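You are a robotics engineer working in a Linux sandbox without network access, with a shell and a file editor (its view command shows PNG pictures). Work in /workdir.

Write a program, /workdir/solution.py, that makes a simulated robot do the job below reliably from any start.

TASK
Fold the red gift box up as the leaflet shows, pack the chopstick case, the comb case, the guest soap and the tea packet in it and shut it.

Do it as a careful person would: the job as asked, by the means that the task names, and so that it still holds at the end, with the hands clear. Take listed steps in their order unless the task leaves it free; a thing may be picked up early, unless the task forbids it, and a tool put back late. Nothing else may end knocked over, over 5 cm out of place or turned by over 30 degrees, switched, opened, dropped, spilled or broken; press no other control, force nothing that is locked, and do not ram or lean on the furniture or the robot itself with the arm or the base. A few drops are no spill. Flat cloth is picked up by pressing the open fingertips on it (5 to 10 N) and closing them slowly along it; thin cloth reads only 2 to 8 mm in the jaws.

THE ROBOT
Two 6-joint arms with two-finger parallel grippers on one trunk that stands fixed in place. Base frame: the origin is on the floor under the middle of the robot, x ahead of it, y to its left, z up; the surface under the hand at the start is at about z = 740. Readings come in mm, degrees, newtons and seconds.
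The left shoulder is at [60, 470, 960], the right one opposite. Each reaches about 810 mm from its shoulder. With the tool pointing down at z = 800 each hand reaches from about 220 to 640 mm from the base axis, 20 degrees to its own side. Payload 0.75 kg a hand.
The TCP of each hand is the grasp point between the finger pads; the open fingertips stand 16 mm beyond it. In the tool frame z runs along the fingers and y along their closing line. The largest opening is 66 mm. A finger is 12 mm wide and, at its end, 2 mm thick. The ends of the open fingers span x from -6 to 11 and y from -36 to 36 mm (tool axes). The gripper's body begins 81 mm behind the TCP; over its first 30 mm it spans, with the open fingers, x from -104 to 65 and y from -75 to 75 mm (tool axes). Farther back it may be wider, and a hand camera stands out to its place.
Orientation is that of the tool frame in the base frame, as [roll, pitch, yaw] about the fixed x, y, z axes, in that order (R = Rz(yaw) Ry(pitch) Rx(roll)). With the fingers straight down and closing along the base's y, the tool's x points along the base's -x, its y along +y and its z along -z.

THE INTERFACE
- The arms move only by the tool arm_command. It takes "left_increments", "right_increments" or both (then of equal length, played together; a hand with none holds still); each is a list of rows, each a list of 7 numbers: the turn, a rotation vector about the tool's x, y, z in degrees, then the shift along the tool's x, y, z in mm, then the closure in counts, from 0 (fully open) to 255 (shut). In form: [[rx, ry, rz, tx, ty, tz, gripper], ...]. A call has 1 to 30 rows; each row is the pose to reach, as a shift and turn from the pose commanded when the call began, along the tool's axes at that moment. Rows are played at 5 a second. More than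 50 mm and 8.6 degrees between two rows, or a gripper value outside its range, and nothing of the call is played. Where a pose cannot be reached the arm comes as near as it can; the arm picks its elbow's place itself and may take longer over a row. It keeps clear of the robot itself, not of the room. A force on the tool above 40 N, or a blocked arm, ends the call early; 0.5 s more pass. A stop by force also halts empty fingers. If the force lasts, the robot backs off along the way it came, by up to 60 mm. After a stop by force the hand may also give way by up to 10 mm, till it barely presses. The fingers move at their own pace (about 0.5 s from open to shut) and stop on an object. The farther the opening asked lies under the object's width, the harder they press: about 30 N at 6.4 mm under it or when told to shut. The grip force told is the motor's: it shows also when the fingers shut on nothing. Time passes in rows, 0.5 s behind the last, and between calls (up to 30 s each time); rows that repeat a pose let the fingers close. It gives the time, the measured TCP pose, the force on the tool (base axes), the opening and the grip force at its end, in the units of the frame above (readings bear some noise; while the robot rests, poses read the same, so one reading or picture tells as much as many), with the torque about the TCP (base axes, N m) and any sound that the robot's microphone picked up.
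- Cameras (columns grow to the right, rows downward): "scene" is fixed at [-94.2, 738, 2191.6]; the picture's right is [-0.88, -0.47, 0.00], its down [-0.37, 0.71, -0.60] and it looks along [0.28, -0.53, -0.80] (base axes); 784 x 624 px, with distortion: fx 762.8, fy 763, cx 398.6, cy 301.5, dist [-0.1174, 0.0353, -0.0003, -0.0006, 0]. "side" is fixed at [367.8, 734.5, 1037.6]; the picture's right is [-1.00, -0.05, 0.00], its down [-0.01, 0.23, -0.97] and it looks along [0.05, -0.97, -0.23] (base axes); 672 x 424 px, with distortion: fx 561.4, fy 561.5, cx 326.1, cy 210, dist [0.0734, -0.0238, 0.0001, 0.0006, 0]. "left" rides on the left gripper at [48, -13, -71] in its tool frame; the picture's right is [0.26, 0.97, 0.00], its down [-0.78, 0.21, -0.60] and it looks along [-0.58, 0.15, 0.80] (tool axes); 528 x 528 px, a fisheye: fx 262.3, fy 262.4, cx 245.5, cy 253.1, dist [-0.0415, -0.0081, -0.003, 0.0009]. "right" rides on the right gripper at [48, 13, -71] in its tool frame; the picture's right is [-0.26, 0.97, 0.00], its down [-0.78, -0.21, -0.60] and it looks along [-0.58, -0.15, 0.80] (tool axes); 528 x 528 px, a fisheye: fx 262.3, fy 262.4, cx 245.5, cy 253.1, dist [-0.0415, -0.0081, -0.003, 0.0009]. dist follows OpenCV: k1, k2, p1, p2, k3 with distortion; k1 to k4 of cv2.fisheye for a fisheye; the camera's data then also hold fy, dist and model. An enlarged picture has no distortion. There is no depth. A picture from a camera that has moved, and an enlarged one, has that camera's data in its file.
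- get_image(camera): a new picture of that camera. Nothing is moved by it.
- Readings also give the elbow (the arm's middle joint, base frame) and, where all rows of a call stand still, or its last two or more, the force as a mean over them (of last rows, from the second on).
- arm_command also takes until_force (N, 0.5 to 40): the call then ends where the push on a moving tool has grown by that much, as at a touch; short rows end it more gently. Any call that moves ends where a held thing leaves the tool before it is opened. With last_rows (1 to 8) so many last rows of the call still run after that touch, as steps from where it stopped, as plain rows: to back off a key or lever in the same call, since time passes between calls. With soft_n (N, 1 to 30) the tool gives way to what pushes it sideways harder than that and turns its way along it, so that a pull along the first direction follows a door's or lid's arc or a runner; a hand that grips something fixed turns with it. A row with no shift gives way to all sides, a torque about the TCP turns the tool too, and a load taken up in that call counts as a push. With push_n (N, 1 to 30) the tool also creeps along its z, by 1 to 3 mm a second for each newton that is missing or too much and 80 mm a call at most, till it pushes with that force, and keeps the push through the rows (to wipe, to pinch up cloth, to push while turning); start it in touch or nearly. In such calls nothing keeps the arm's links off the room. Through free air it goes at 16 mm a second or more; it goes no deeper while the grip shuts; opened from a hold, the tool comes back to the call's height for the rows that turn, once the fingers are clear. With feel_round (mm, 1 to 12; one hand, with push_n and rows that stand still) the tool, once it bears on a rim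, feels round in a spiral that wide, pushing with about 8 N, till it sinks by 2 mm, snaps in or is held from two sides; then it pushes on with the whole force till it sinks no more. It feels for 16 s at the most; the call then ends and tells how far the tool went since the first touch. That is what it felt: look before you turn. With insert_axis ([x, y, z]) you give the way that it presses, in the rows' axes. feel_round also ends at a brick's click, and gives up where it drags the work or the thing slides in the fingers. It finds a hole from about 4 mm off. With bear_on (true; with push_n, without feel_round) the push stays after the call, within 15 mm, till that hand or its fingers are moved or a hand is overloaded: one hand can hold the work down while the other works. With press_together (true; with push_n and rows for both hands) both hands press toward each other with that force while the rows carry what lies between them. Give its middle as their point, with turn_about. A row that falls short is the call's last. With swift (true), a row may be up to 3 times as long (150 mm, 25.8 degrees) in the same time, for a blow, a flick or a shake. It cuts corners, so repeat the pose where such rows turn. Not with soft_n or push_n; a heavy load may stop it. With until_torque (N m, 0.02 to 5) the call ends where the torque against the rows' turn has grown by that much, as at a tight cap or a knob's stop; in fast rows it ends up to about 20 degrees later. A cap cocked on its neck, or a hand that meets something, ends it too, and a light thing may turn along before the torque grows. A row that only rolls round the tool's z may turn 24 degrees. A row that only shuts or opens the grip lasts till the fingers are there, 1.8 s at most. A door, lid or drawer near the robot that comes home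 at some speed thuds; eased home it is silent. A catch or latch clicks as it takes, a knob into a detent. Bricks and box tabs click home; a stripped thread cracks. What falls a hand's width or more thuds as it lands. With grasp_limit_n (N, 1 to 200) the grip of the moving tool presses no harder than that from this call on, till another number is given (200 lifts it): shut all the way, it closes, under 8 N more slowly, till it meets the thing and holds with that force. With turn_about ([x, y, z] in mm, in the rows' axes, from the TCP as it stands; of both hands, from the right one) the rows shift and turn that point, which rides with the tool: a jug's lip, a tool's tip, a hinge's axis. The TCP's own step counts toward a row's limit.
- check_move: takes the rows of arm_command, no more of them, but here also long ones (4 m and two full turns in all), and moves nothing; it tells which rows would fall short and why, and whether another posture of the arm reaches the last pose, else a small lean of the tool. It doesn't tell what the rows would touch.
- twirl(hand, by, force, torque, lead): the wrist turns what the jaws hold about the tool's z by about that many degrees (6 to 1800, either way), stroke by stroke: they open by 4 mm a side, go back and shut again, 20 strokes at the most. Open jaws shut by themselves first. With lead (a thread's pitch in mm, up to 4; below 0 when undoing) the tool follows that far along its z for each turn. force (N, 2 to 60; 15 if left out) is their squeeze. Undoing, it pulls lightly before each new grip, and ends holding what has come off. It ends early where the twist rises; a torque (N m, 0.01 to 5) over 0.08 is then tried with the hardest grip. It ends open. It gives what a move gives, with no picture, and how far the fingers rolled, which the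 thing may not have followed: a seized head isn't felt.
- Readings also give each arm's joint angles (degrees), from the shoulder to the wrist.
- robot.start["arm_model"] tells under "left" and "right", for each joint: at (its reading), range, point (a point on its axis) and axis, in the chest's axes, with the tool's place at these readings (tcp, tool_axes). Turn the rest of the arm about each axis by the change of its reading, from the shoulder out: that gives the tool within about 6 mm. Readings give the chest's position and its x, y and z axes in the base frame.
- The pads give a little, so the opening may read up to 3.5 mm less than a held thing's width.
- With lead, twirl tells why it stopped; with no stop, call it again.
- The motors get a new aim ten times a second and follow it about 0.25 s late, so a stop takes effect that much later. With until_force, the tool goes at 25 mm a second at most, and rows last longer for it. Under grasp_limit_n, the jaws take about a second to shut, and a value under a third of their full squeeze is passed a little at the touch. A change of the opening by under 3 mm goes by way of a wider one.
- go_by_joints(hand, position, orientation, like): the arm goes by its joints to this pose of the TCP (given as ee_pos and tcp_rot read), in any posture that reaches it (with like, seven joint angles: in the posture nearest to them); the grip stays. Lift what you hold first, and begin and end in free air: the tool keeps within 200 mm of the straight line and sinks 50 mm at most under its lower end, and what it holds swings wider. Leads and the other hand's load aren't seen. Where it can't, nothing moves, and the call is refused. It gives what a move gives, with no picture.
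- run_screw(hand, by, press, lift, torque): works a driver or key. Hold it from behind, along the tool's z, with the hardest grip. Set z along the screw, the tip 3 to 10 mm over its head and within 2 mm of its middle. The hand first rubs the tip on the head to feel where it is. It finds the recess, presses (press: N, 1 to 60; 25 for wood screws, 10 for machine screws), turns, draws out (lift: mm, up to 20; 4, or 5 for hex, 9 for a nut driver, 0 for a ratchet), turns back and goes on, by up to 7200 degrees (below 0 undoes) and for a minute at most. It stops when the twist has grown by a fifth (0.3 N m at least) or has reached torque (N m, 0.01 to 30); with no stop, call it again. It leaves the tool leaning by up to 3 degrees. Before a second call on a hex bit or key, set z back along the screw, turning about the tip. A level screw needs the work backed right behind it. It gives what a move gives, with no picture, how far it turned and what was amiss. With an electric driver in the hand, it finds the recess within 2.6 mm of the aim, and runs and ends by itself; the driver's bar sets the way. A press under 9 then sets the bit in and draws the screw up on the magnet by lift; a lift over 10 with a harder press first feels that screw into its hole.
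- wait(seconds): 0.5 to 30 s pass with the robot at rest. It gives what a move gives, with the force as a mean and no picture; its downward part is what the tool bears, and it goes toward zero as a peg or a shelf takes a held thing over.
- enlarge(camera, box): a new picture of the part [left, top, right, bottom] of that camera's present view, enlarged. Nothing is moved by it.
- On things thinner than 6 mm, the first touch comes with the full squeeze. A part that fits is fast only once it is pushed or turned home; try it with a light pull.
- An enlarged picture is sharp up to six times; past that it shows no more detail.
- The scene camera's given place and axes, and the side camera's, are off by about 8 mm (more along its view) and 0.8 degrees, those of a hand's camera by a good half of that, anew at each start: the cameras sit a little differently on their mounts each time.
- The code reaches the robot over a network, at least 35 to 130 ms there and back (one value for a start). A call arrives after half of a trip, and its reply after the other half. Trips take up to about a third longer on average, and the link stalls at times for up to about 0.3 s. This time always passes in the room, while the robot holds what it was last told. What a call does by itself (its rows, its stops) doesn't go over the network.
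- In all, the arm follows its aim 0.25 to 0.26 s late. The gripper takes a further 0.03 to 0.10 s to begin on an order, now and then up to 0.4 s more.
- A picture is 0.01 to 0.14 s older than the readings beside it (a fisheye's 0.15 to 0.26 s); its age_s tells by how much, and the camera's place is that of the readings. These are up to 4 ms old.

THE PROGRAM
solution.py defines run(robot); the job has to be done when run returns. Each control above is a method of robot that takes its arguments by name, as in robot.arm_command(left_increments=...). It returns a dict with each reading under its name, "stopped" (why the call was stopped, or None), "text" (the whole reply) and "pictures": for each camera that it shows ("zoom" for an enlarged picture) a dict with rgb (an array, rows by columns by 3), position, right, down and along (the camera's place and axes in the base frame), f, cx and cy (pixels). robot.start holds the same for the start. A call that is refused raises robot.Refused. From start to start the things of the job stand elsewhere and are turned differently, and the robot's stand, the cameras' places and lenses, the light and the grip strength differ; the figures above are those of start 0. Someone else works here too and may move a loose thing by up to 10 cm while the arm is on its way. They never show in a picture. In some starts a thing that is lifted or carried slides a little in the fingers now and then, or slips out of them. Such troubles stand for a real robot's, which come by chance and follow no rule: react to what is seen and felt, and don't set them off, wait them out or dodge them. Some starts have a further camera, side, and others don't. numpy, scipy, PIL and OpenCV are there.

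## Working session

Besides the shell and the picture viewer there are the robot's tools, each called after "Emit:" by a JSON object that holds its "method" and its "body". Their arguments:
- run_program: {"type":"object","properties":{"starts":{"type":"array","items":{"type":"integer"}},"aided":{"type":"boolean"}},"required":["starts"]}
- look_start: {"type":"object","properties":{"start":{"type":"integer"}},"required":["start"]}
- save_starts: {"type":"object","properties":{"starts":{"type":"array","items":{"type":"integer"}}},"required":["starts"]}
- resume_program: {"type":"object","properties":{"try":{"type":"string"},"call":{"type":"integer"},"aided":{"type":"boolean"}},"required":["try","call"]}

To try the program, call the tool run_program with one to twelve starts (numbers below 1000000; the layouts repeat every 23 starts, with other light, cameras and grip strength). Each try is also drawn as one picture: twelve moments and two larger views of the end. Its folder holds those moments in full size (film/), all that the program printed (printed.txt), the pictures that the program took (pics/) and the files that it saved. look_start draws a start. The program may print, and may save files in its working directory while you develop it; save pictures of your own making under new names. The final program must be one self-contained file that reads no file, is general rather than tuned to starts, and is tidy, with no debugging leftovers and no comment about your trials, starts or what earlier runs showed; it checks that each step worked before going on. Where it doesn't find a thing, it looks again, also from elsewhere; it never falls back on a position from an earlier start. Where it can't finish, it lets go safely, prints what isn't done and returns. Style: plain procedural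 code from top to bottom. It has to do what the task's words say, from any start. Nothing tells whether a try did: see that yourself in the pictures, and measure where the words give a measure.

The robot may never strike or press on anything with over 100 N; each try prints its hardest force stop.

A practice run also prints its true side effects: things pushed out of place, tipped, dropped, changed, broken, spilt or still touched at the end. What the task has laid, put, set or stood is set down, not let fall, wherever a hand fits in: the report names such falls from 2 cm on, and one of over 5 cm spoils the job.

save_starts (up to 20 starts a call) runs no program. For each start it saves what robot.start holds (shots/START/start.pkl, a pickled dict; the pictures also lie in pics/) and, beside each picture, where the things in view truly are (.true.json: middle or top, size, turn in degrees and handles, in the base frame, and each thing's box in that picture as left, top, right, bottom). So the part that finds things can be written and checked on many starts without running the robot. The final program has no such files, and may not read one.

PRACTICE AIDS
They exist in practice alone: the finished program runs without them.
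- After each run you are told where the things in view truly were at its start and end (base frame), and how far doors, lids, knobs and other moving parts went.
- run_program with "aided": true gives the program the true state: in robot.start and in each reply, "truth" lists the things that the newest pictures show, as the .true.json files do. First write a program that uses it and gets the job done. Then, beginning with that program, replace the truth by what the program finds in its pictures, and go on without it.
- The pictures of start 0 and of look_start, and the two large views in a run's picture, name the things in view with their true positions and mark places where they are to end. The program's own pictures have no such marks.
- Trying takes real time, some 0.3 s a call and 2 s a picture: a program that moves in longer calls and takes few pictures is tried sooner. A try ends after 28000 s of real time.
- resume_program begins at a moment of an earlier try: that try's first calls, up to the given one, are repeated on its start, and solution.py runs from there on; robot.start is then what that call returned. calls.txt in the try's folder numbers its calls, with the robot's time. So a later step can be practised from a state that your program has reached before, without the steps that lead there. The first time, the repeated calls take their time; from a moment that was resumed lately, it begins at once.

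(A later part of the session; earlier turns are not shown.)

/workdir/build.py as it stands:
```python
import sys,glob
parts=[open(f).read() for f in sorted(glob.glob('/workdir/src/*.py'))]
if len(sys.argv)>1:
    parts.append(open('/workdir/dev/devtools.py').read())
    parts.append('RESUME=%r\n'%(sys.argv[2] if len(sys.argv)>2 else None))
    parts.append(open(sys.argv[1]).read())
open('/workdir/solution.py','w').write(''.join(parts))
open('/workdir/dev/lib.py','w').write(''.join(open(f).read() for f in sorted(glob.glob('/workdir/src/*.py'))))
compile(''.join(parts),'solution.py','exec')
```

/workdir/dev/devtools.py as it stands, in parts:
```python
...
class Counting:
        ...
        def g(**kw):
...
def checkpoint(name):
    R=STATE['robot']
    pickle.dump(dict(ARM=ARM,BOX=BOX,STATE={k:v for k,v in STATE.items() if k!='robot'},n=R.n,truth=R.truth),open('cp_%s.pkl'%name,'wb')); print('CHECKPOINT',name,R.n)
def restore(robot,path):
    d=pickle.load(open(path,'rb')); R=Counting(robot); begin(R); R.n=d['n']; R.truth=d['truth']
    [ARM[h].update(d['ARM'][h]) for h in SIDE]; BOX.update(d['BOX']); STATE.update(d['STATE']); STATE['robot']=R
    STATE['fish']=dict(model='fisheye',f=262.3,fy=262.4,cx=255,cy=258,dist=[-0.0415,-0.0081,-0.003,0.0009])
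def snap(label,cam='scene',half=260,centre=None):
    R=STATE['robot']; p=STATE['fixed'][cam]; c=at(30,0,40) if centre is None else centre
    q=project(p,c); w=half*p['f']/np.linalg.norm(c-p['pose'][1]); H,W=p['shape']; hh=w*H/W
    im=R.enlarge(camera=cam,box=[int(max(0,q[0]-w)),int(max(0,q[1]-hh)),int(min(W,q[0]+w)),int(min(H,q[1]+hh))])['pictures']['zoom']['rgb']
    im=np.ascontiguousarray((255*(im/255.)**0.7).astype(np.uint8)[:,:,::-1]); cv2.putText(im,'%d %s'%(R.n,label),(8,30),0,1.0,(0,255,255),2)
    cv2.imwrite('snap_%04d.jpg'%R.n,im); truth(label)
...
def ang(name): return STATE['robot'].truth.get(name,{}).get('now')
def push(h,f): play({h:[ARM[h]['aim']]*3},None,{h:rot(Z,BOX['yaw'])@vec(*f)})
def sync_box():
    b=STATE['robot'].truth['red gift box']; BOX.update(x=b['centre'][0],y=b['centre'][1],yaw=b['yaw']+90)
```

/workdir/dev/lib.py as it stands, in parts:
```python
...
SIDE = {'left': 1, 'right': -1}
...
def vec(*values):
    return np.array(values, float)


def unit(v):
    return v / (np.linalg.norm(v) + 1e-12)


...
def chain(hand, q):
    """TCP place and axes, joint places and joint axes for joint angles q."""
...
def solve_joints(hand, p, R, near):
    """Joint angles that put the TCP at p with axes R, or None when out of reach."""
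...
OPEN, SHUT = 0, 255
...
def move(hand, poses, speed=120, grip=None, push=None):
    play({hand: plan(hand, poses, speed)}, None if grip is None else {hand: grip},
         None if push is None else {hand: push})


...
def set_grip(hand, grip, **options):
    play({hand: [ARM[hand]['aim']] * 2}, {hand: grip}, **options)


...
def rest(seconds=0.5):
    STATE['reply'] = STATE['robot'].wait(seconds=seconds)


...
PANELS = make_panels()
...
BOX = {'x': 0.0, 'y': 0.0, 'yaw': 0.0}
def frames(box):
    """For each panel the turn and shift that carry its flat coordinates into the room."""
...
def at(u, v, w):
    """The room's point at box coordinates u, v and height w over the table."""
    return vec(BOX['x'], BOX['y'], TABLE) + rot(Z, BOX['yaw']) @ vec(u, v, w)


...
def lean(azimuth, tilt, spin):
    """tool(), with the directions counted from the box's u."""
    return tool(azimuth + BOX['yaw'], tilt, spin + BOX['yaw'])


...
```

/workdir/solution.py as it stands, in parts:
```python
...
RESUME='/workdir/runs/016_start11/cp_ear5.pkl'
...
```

Emit:
{"method": "resume_program", "body": {"try": "016_start11", "call": 69, "aided": true}}

```text
start 11: the program ran to its end; ended at 125 s after 32 calls; force stops 0; side effects: gift box is still touched; picture: runs/020_start11/film.png
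truly, at the start (base frame, mm): red gift box middle [340.0, -68.0, 741.0], turned -114.0 degrees; chopstick case middle [393.0, 214.0, 748.0], turned -62.0 degrees; red gift box inside top [344.0, -70.0, 742.0], turned -114.0 degrees; comb case middle [331.0, -492.0, 748.0], turned -78.0 degrees; guest soap middle [554.0, 142.0, 749.0], turned 100.0 degrees; tea packet middle [572.0, -325.0, 749.0], turned 171.0 degrees; red gift box right lid wing middle [449.0, -241.0, 741.0], turned to 0.0 degrees (shut 90.0, open 0.0); red gift box right back ear middle [366.0, -214.0, 741.0], turned to 0.0 degrees (shut 90.0, open 0.0); red gift box right inner wall middle [263.0, -242.0, 741.0], turned to 0.0 degrees (shut 90.0, open 0.0); red gift box right wall top middle [276.0, -215.0, 741.0], turned to 0.0 degrees (shut 90.0, open 0.0); red gift box lid middle [494.0, -136.0, 741.0], turned to -0.0 degrees (shut 90.0, open 0.0); red gift box right outer wall middle [288.0, -186.0, 741.0], turned to 0.0 degrees (shut 90.0, open 0.0); red gift box tuck flap middle [567.0, -168.0, 741.0], turned to -0.0 degrees (shut 90.0, open 0.0); red gift box back wall middle [418.0, -102.0, 741.0], turned to -0.0 degrees (shut 90.0, open 0.0); red gift box left front ear middle [314.0, 78.0, 741.0], turned to -0.0 degrees (shut 90.0, open 0.0); red gift box front wall middle [263.0, -34.0, 741.0], turned to 0.0 degrees (shut 90.0, open 0.0)
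truly, at the end (base frame, mm): red gift box middle [344.0, -72.0, 741.0], turned -113.0 degrees; chopstick case middle [393.0, 214.0, 748.0], turned -62.0 degrees; red gift box inside top [348.0, -74.0, 742.0], turned -113.0 degrees; comb case middle [331.0, -492.0, 748.0], turned -78.0 degrees; guest soap middle [554.0, 142.0, 749.0], turned 100.0 degrees; tea packet middle [572.0, -325.0, 749.0], turned 171.0 degrees; red gift box right back ear middle [375.0, -212.0, 758.0], turned to 43.1 degrees (shut 90.0, open 0.0); red gift box back wall middle [422.0, -105.0, 741.0], turned to 0.0 degrees (shut 90.0, open 0.0); red gift box left outer wall middle [394.0, 47.0, 741.0], turned to 0.0 degrees (shut 90.0, open 0.0); red gift box right outer wall middle [293.0, -191.0, 741.0], turned to 0.1 degrees (shut 90.0, open 0.0); red gift box left back ear middle [468.0, 9.0, 741.0], turned to 0.0 degrees (shut 90.0, open 0.0); red gift box right wall top middle [281.0, -220.0, 741.0], turned to -0.0 degrees (shut 90.0, open 0.0); red gift box right lid wing middle [456.0, -243.0, 741.0], turned to 0.1 degrees (shut 90.0, open 0.0); red gift box front wall middle [266.0, -39.0, 741.0], turned to 0.0 degrees (shut 90.0, open 0.0); red gift box left wall top middle [406.0, 75.0, 741.0], turned to -0.0 degrees (shut 90.0, open 0.0); red gift box right inner wall middle [269.0, -248.0, 741.0], turned to -0.0 degrees (shut 90.0, open 0.0)
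truly, parts that move: red gift box right lid wing turns from 90 (shut) to 0 (open) degrees: 0 at the start, 0 to 0.1 on the way, 0.1 at the end; red gift box right back ear turns from 90 (shut) to 0 (open) degrees: 0 at the start, 0 to 88.9 on the way, 43.1 at the end; red gift box right inner wall turns from 90 (shut) to 0 (open) degrees: 0 at the start, 0 to 0 on the way, -0 at the end; red gift box right wall top turns from 90 (shut) to 0 (open) degrees: 0 at the start, 0 to 0 on the way, -0 at the end; red gift box lid turns from 90 (shut) to 0 (open) degrees: -0 at the start, -0 to -0 on the way, -0 at the end; red gift box right outer wall turns from 90 (shut) to 0 (open) degrees: 0 at the start, 0 to 0.1 on the way, 0.1 at the end; red gift box tuck flap turns from 90 (shut) to 0 (open) degrees: -0 at the start, -0 to -0 on the way, -0 at the end; red gift box back wall turns from 90 (shut) to 0 (open) degrees: -0 at the start, -0 to -0 on the way, 0 at the end
back [-150.1   -0.3] 1.9; out [-153.3    0.6] 1.3; at [-152.2   -3.3] 1.3; 1 [ 0.1  0.3 -0.1]  [-152.1   -3.3] 1.3; 
2 [ 0.1  0.2 -0.1]  [-152.1   -3.3] 1.3; 
3 [ 0.4 -0.2 -0.1]  [-152.1   -3.3] 1.3; 
4 [ 0.4 -0.3 -0.1]  [-152.1   -3.3] 1.3; 
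5 [ 1.5 -1.8  0.1]  [-152.2   -3.4] 1.2; 
6 [ 1.6 -1.8 -0.3]  [-152.    -3.3] 1.1; 
7 [ 2.6 -2.5 -0.2]  [-152.    -3.3] 1.1; 
pen [-149.9   -3.3] 1.2; 2 [-149.8   -2.4] 1.8; 4 [-149.3   -1.2] 3.1; 7 [-148.9    1.5] 6.2; 10 [-148.5    3.8] 8.5; 14 [-148.1    6.5] 11.9; 18 [-147.3    9.9] 15.6; 22 [-146.2   12.9] 19.1; 26 [-144.9   16.4] 23.2; 30 [-143.3   20.2] 27.8; 35 [-141.6   23.3] 31.8; 40 [-138.6   27.1] 37.3; 50 [-129.9   34.2] 51.1; 60 [-123.4   38. ] 60.2; 70 [-116.2   41.2] 69.0; 80 [-107.9   43.6] 79.0; 90 [-99.1  44.4] 88.9; 
CHECKPOINT up 99
free [-154.1   35.3] 43.1; later [-154.3   35.6] 43.1; CHECKPOINT free 101
```

```bash
cd /workdir
cat > dev/e3.py <<'E'
def run(robot):
    restore(robot,RESUME); sync_box()
    L,R='left','right'
    u=80; crease=98.5; name='right back ear'
    move(R,[(at(u,-135,90),lean(-90,4,0))],80); set_grip(R,SHUT)
    def P(a,r): return (at(u,-crease-r*np.cos(np.radians(a)),r*np.sin(np.radians(a))-2),lean(-90,20,0))
    for top in (60,105,120,135,150,165,178):
        move(R,[P(60,80),P(15,70),P(15,40)],80)
        move(R,[P(a,40 if a<100 else 36) for a in np.linspace(25,top-(0 if top<100 else 4),7)],50); a=ang(name)
        if top in (135,178): snap('over')
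        if top==178: push(R,(0,0,-10)); a=ang(name),a; push(R,(0,0,0))
        move(R,[P(a_,40) for a_ in np.linspace(top-20,25,6)]+[P(25,70)],60); b=ang(name); rest(2); print(top,'bent',a,'free',b,ang(name))
    rest(25); print(' later',ang(name)); checkpoint('over')
E
python3 build.py dev/e3.py /workdir/runs/020_start11/cp_free.pkl
```

```text
(no output)
```

Emit:
{"method": "resume_program", "body": {"try": "020_start11", "call": 101, "aided": true}}

```text
start 11: the program ran to its end; ended at 222 s after 35 calls; force stops 0; side effects: gift box is still touched; picture: runs/021_start11/film.png
truly, at the start (base frame, mm): red gift box middle [340.0, -68.0, 741.0], turned -114.0 degrees; chopstick case middle [393.0, 214.0, 748.0], turned -62.0 degrees; red gift box inside top [344.0, -70.0, 742.0], turned -114.0 degrees; comb case middle [331.0, -492.0, 748.0], turned -78.0 degrees; guest soap middle [554.0, 142.0, 749.0], turned 100.0 degrees; tea packet middle [572.0, -325.0, 749.0], turned 171.0 degrees; red gift box right lid wing middle [449.0, -241.0, 741.0], turned to 0.0 degrees (shut 90.0, open 0.0); red gift box right back ear middle [366.0, -214.0, 741.0], turned to 0.0 degrees (shut 90.0, open 0.0); red gift box right inner wall middle [263.0, -242.0, 741.0], turned to 0.0 degrees (shut 90.0, open 0.0); red gift box right wall top middle [276.0, -215.0, 741.0], turned to 0.0 degrees (shut 90.0, open 0.0); red gift box lid middle [494.0, -136.0, 741.0], turned to -0.0 degrees (shut 90.0, open 0.0); red gift box right outer wall middle [288.0, -186.0, 741.0], turned to 0.0 degrees (shut 90.0, open 0.0); red gift box tuck flap middle [567.0, -168.0, 741.0], turned to -0.0 degrees (shut 90.0, open 0.0); red gift box back wall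 middle [418.0, -102.0, 741.0], turned to -0.0 degrees (shut 90.0, open 0.0); red gift box left front ear middle [314.0, 78.0, 741.0], turned to -0.0 degrees (shut 90.0, open 0.0); red gift box front wall middle [263.0, -34.0, 741.0], turned to 0.0 degrees (shut 90.0, open 0.0)
truly, at the end (base frame, mm): red gift box middle [345.0, -73.0, 741.0], turned -113.0 degrees; chopstick case middle [393.0, 214.0, 748.0], turned -62.0 degrees; red gift box inside top [348.0, -74.0, 742.0], turned -113.0 degrees; comb case middle [331.0, -492.0, 748.0], turned -78.0 degrees; guest soap middle [554.0, 142.0, 749.0], turned 100.0 degrees; tea packet middle [572.0, -325.0, 749.0], turned 171.0 degrees; red gift box right back ear middle [384.0, -193.0, 765.0], turned to 97.1 degrees (shut 90.0, open 0.0); red gift box back wall middle [423.0, -105.0, 741.0], turned to 0.0 degrees (shut 90.0, open 0.0); red gift box left outer wall middle [395.0, 47.0, 741.0], turned to 0.1 degrees (shut 90.0, open 0.0); red gift box right wall top middle [282.0, -220.0, 741.0], turned to -0.0 degrees (shut 90.0, open 0.0); red gift box right inner wall middle [270.0, -248.0, 741.0], turned to -0.0 degrees (shut 90.0, open 0.0); red gift box left back ear middle [469.0, 9.0, 741.0], turned to 0.1 degrees (shut 90.0, open 0.0); red gift box right outer wall middle [294.0, -192.0, 741.0], turned to 0.0 degrees (shut 90.0, open 0.0); red gift box right lid wing middle [457.0, -243.0, 741.0], turned to 0.1 degrees (shut 90.0, open 0.0); red gift box front wall middle [267.0, -40.0, 741.0], turned to 0.0 degrees (shut 90.0, open 0.0); red gift box left wall top middle [407.0, 75.0, 741.0], turned to -0.0 degrees (shut 90.0, open 0.0)
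truly, parts that move: red gift box right lid wing turns from 90 (shut) to 0 (open) degrees: 0 at the start, 0 to 0.1 on the way, 0.1 at the end; red gift box right back ear turns from 90 (shut) to 0 (open) degrees: 0 at the start, 0 to 172 on the way, 97.1 at the end; red gift box right inner wall turns from 90 (shut) to 0 (open) degrees: 0 at the start, 0 to 0 on the way, -0 at the end; red gift box right wall top turns from 90 (shut) to 0 (open) degrees: 0 at the start, 0 to 0 on the way, -0 at the end; red gift box lid turns from 90 (shut) to 0 (open) degrees: -0 at the start, -0 to -0 on the way, 0 at the end; red gift box right outer wall turns from 90 (shut) to 0 (open) degrees: 0 at the start, 0 to 0.1 on the way, 0 at the end; red gift box tuck flap turns from 90 (shut) to 0 (open) degrees: -0 at the start, -0 to -0 on the way, -0 at the end; red gift box back wall turns from 90 (shut) to 0 (open) degrees: -0 at the start, -0 to -0 on the way, 0 at the end
60 bent 70.2 free 43.1 43.1
105 bent 104.1 free 50.5 50.5
120 bent 119.7 free 59.0 59.0
[118 158s] over | ([344.0, -73.0, 741.0], -23.0, 0) Rbackear=135
135 bent 134.7 free 67.6 67.6
150 bent 149.4 free 74.9 74.9
165 bent 163.4 free 83.0 83.0
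[131 188s] over | ([344.0, -73.0, 741.0], -23.0, 0) Rbackear=172
178 bent (172.0, 172.0) free 97.2 97.2
 later 97.1
CHECKPOINT over 136
```

```bash
cd /workdir
cat > dev/e3.py <<'E'
def run(robot):
    restore(robot,RESUME); sync_box()
    L,R='left','right'
    u=80; crease=98.5; name='right back ear'
    move(R,[(at(u,-135,90),lean(-90,4,0))],80); set_grip(R,SHUT)
    def P(a,r): return (at(u,-crease-r*np.cos(np.radians(a)),r*np.sin(np.radians(a))-2),lean(-90,20,0))
    move(R,[P(60,80),P(15,70),P(15,40)],80)
    def bend(top,hold=0,f=0):
        move(R,[P(a,40 if a<100 else 36) for a in np.linspace(25,top-(0 if top<100 else 4),7)],60); a=ang(name)
        if hold: rest(hold)
        if f: push(R,(0,0,-f)); push(R,(0,0,0))
        a2=ang(name)
        move(R,[P(a_,40) for a_ in np.linspace(top-20,25,6)],60); print(top,'hold',hold,'f',f,'bent',a,a2,'free',ang(name))
    bend(105); bend(105); bend(105); bend(105,25); bend(105)
    bend(172); bend(178); bend(178,0,4); bend(178,0,15)
    # reverse
    def P2(a,r): return (at(u,-crease-r*np.cos(np.radians(a))+4*np.sin(np.radians(a)),r*np.sin(np.radians(a))),lean(-90,0,0))
    move(R,[P(25,80),P2(70,90),P2(130,90),P2(135,46)],80)
    for low in (70,45,25,5):
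        move(R,[P2(a,46) for a in np.linspace(125,low,7)],60); a=ang(name)
        move(R,[P2(a,46) for a in np.linspace(low+10,130,7)],60); print('reverse',low,a,'free',ang(name))
E
python3 build.py dev/e3.py /workdir/runs/020_start11/cp_free.pkl
```

```text
(no output)
```

Emit:
{"method": "resume_program", "body": {"try": "020_start11", "call": 101, "aided": true}}

```text
start 11: the program ran to its end; ended at 215 s after 35 calls; force stops 0; side effects: gift box is still touched; picture: runs/022_start11/film.png
truly, at the start (base frame, mm): red gift box middle [340.0, -68.0, 741.0], turned -114.0 degrees; chopstick case middle [393.0, 214.0, 748.0], turned -62.0 degrees; red gift box inside top [344.0, -70.0, 742.0], turned -114.0 degrees; comb case middle [331.0, -492.0, 748.0], turned -78.0 degrees; guest soap middle [554.0, 142.0, 749.0], turned 100.0 degrees; tea packet middle [572.0, -325.0, 749.0], turned 171.0 degrees; red gift box right lid wing middle [449.0, -241.0, 741.0], turned to 0.0 degrees (shut 90.0, open 0.0); red gift box right back ear middle [366.0, -214.0, 741.0], turned to 0.0 degrees (shut 90.0, open 0.0); red gift box right inner wall middle [263.0, -242.0, 741.0], turned to 0.0 degrees (shut 90.0, open 0.0); red gift box right wall top middle [276.0, -215.0, 741.0], turned to 0.0 degrees (shut 90.0, open 0.0); red gift box lid middle [494.0, -136.0, 741.0], turned to -0.0 degrees (shut 90.0, open 0.0); red gift box right outer wall middle [288.0, -186.0, 741.0], turned to 0.0 degrees (shut 90.0, open 0.0); red gift box tuck flap middle [567.0, -168.0, 741.0], turned to -0.0 degrees (shut 90.0, open 0.0); red gift box back wall middle [418.0, -102.0, 741.0], turned to -0.0 degrees (shut 90.0, open 0.0); red gift box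 left front ear middle [314.0, 78.0, 741.0], turned to -0.0 degrees (shut 90.0, open 0.0); red gift box front wall middle [263.0, -34.0, 741.0], turned to 0.0 degrees (shut 90.0, open 0.0)
truly, at the end (base frame, mm): red gift box middle [345.0, -72.0, 741.0], turned -113.0 degrees; chopstick case middle [393.0, 214.0, 748.0], turned -62.0 degrees; red gift box inside top [349.0, -74.0, 742.0], turned -113.0 degrees; comb case middle [331.0, -492.0, 748.0], turned -78.0 degrees; guest soap middle [554.0, 142.0, 749.0], turned 100.0 degrees; tea packet middle [572.0, -325.0, 749.0], turned 171.0 degrees; red gift box right back ear middle [376.0, -213.0, 756.0], turned to 38.0 degrees (shut 90.0, open 0.0); red gift box back wall middle [423.0, -105.0, 741.0], turned to 0.0 degrees (shut 90.0, open 0.0); red gift box left outer wall middle [395.0, 47.0, 741.0], turned to 0.0 degrees (shut 90.0, open 0.0); red gift box left back ear middle [469.0, 9.0, 741.0], turned to 0.1 degrees (shut 90.0, open 0.0); red gift box right lid wing middle [457.0, -243.0, 741.0], turned to 0.1 degrees (shut 90.0, open 0.0); red gift box front wall middle [267.0, -40.0, 741.0], turned to 0.0 degrees (shut 90.0, open 0.0); red gift box left wall top middle [407.0, 75.0, 741.0], turned to -0.0 degrees (shut 90.0, open 0.0); red gift box right outer wall middle [295.0, -192.0, 741.0], turned to 0.0 degrees (shut 90.0, open 0.0); red gift box lid middle [500.0, -137.0, 741.0], turned to 0.0 degrees (shut 90.0, open 0.0); red gift box left front ear middle [316.0, 73.0, 741.0], turned to 0.0 degrees (shut 90.0, open 0.0)
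truly, parts that move: red gift box right lid wing turns from 90 (shut) to 0 (open) degrees: 0 at the start, 0 to 0.1 on the way, 0.1 at the end; red gift box right back ear turns from 90 (shut) to 0 (open) degrees: 0 at the start, 0 to 172 on the way, 38 at the end; red gift box right inner wall turns from 90 (shut) to 0 (open) degrees: 0 at the start, 0 to 0 on the way, -0 at the end; red gift box right wall top turns from 90 (shut) to 0 (open) degrees: 0 at the start, 0 to 0 on the way, -0 at the end; red gift box lid turns from 90 (shut) to 0 (open) degrees: -0 at the start, -0 to -0 on the way, 0 at the end; red gift box right outer wall turns from 90 (shut) to 0 (open) degrees: 0 at the start, 0 to 0.1 on the way, 0 at the end; red gift box tuck flap turns from 90 (shut) to 0 (open) degrees: -0 at the start, -0 to -0 on the way, -0 at the end; red gift box back wall turns from 90 (shut) to 0 (open) degrees: -0 at the start, -0 to -0 on the way, 0 at the end
105 hold 0 f 0 bent 104.7 104.7 free 50.8
105 hold 0 f 0 bent 104.3 104.3 free 52.8
105 hold 0 f 0 bent 105.2 105.2 free 54.5
105 hold 25 f 0 bent 103.8 108.3 free 63.4
105 hold 0 f 0 bent 107.1 107.1 free 63.4
172 hold 0 f 0 bent 170.0 170.0 free 87.5
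178 hold 0 f 0 bent 172.0 172.0 free 91.7
178 hold 0 f 4 bent 172.0 172.0 free 99.5
178 hold 0 f 15 bent 172.0 172.0 free 102.2
reverse 70 73.7 free 82.2
reverse 45 49.5 free 80.7
reverse 25 27.3 free 59.4
reverse 5 6.3 free 38.0
```

```bash
cd /workdir
cat > dev/geo.py <<'E'
"""Clearances between grippers, panels and fixed things (MuJoCo used only as a distance engine)."""
import sys,numpy as np,mujoco,cv2
sys.path.insert(0,'/workdir/dev')
import lib
from scipy.spatial.transform import Rotation as Rot
from scipy.spatial import ConvexHull
def boxv(x0,x1,y0,y1,d0,d1): return [(x,y,-d) for x in (x0,x1) for y in (y0,y1) for d in (d0,d1)]
def finger(s):
    sec=[(0,5,1.5),(46,21.5,22),(66,28,27),(88,22,27)]
    return [(a*w,s*y,-d) for d,w,t in sec for a in (-1,1) for y in (0,t)]
def pieces(h):
    s=lib.SIDE[h]
    return {'fp':finger(1),'fm':finger(-1),'rail':boxv(-23,17,-76,76,88,118),'wrist':boxv(-33,27,-36,36,118,235),
      'fish':boxv(15,62,-13*s-13,-13*s+13,85,112),'dummy':boxv(-113,-65,-23,23,115,158),'strut':boxv(-70,-20,-12,12,125,160)}
def hull(pts): return np.array(pts,float)
G={}
for h in lib.SIDE:
    for n,v in pieces(h).items(): G[h[0].upper()+n]=hull(v)
    G[h[0].upper()+'fore']=hull([(x,y,z) for x in (0,300) for y in (-24,24) for z in (-24,24)])
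for n,p in lib.PANELS.items(): G[n]=hull([(u,v,w) for u,v in p[3] for w in (-.75,.75)])
FIX={'table':(215,900,-800,800,700,740),'plate':(-200,183,-604,604,790,832),'post1':(314,336,284,306,740,820),'post2':(404,426,284,306,740,820),'board':(525,560,220,400,740,885)}
for n,(a,b,c,d,e,f) in FIX.items(): G[n]=hull([(x,y,z) for x in (a,b) for y in (c,d) for z in (e,f)])
G['leaflet']=hull([(x,y,z) for y in (-290,200) for x,z in ((655,740),(670,740),(770,1060),(785,1060))])
names=list(G)
xml='<mujoco><asset>'+''.join('<mesh name="m%d" vertex="%s"/>'%(i,' '.join('%g'%x for x in G[n].ravel()/1000)) for i,n in enumerate(names))+'</asset><worldbody>'+''.join('<body mocap="true"><geom type="mesh" mesh="m%d"/></body>'%i for i in range(len(names)))+'</worldbody></mujoco>'
M=mujoco.MjModel.from_xml_string(xml); D=mujoco.MjData(M); POSE={n:(np.eye(3),np.zeros(3)) for n in names}
def put(n,R,t):
    i=names.index(n); POSE[n]=(R,t); D.mocap_pos[i]=t/1000; D.mocap_quat[i]=np.roll(Rot.from_matrix(R).as_quat(),1)
def pose(box,hands):
    for n,(R,t) in lib.frames(box).items(): put(n,R,t)
    for h,(p,R,gap) in hands.items():
        k=h[0].upper()
        for n in pieces(h): put(k+n,R,p+R@np.array([0,{'fp':gap/2,'fm':-gap/2}.get(n,0),0]))
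        q=lib.solve_joints(h,p-R@lib.TIP,R,lib.vec(0,0,90,0,60,0))
        if q is None: put(k+'fore',np.eye(3),lib.vec(0,0,3000)); continue
        pts=lib.chain(h,q)[2]; a=lib.unit(pts[4]-pts[2]); b=lib.unit(np.cross(lib.Z,a)); put(k+'fore',np.stack([a,b,np.cross(a,b)],1),pts[2])
    mujoco.mj_kinematics(M,D)
def clear(box,hands,limit=25,panels=True):
    pose(box,hands); out={}
    own={h:[n for n in names if n[0]==h[0].upper()] for h in hands}
    pairs=[(a,b) for h in hands for a in own[h] for b in list(FIX)+['leaflet']+(list(lib.PANELS) if panels else [])]
    if len(hands)==2: pairs+=[(a,b) for a in own['left'] for b in own['right']]
    for a,b in pairs:
        i,j=names.index(a),names.index(b)
        if np.linalg.norm(D.geom_xpos[i]-D.geom_xpos[j])>M.geom_rbound[i]+M.geom_rbound[j]+limit/1000: continue
        d=mujoco.mj_geomDistance(M,D,i,j,limit/1000,None)*1000
        if d<limit-1e-6: out[a,b]=d
    return out
def draw(box,hands,views=((0,90),(90,0),(180,0)),scale=1.1,size=(500,420),centre=None):
    pose(box,hands); ims=[]; c=np.array([box['x']+20,box['y'],830]) if centre is None else centre
    for az,el in views:
        a,e=np.radians([az,el]); f=-np.array([np.cos(a)*np.cos(e),np.sin(a)*np.cos(e),np.sin(e)]); r=np.array([-np.sin(a),np.cos(a),0]); u=np.cross(r,f)
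        im=np.full((size[1],size[0],3),245,np.uint8); items=[]
        for n in names:
            if n[0] in 'LR' and {'L':'left','R':'right'}[n[0]] not in hands: continue
            R,t=POSE[n]; P=G[n]@R.T+t-c; items.append((-1e9*(n=='table')-(P@f).mean(),n,np.stack([P@r,-P@u],1)*scale+np.array(size)/2))
        for _,n,P in sorted(items,key=lambda x:x[0]):
            H=cv2.convexHull(np.int32(P*8)); col=(60,60,220) if n in lib.PANELS else (200,120,40) if n[0]=='L' else (60,160,60) if n[0]=='R' else (170,170,170)
            o=im.copy(); cv2.fillConvexPoly(o,H,col,cv2.LINE_AA,3); im=cv2.addWeighted(o,.35,im,.65,0); cv2.polylines(im,[H],True,tuple(x//2 for x in col),1,cv2.LINE_AA,3)
        ims.append(im)
    return np.hstack(ims)
E
python3 - <<'E'
import sys; sys.path.insert(0,'/workdir/dev')
from geo import *
from lib import *
BOX.update(x=375,y=-110,yaw=0,back=60,lid=10)
H={'left':(at(-20,60,2),lean(100,35,0),0),'right':(at(90,-80,30),lean(-60,50,0),0)}
print({k:round(v) for k,v in clear(BOX,H).items()})
cv2.imwrite('/workdir/pics/g.png',draw(BOX,H,views=((180,90),(-90,0),(180,0))))
E
```

```text
{('Lfp', 'table'): 1, ('Lfp', 'base'): -1, ('Lfp', 'front'): 23, ('Lfp', 'left outer'): 19, ('Lfm', 'table'): 2, ('Lfm', 'base'): 0, ('Ldummy', 'left wing'): 19, ('Rfp', 'back'): 2, ('Rfp', 'lid'): -2, ('Rfp', 'right back ear'): 3, ('Rfp', 'right wing'): -9, ('Rfm', 'back'): 1, ('Rfm', 'lid'): 4, ('Rfm', 'right back ear'): 1, ('Rfm', 'right wing'): -5, ('Rrail', 'lid'): 1, ('Rrail', 'tuck'): 4, ('Rrail', 'right wing'): 1, ('Rwrist', 'right wing'): 2, ('Rfish', 'right wing'): -12}
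```

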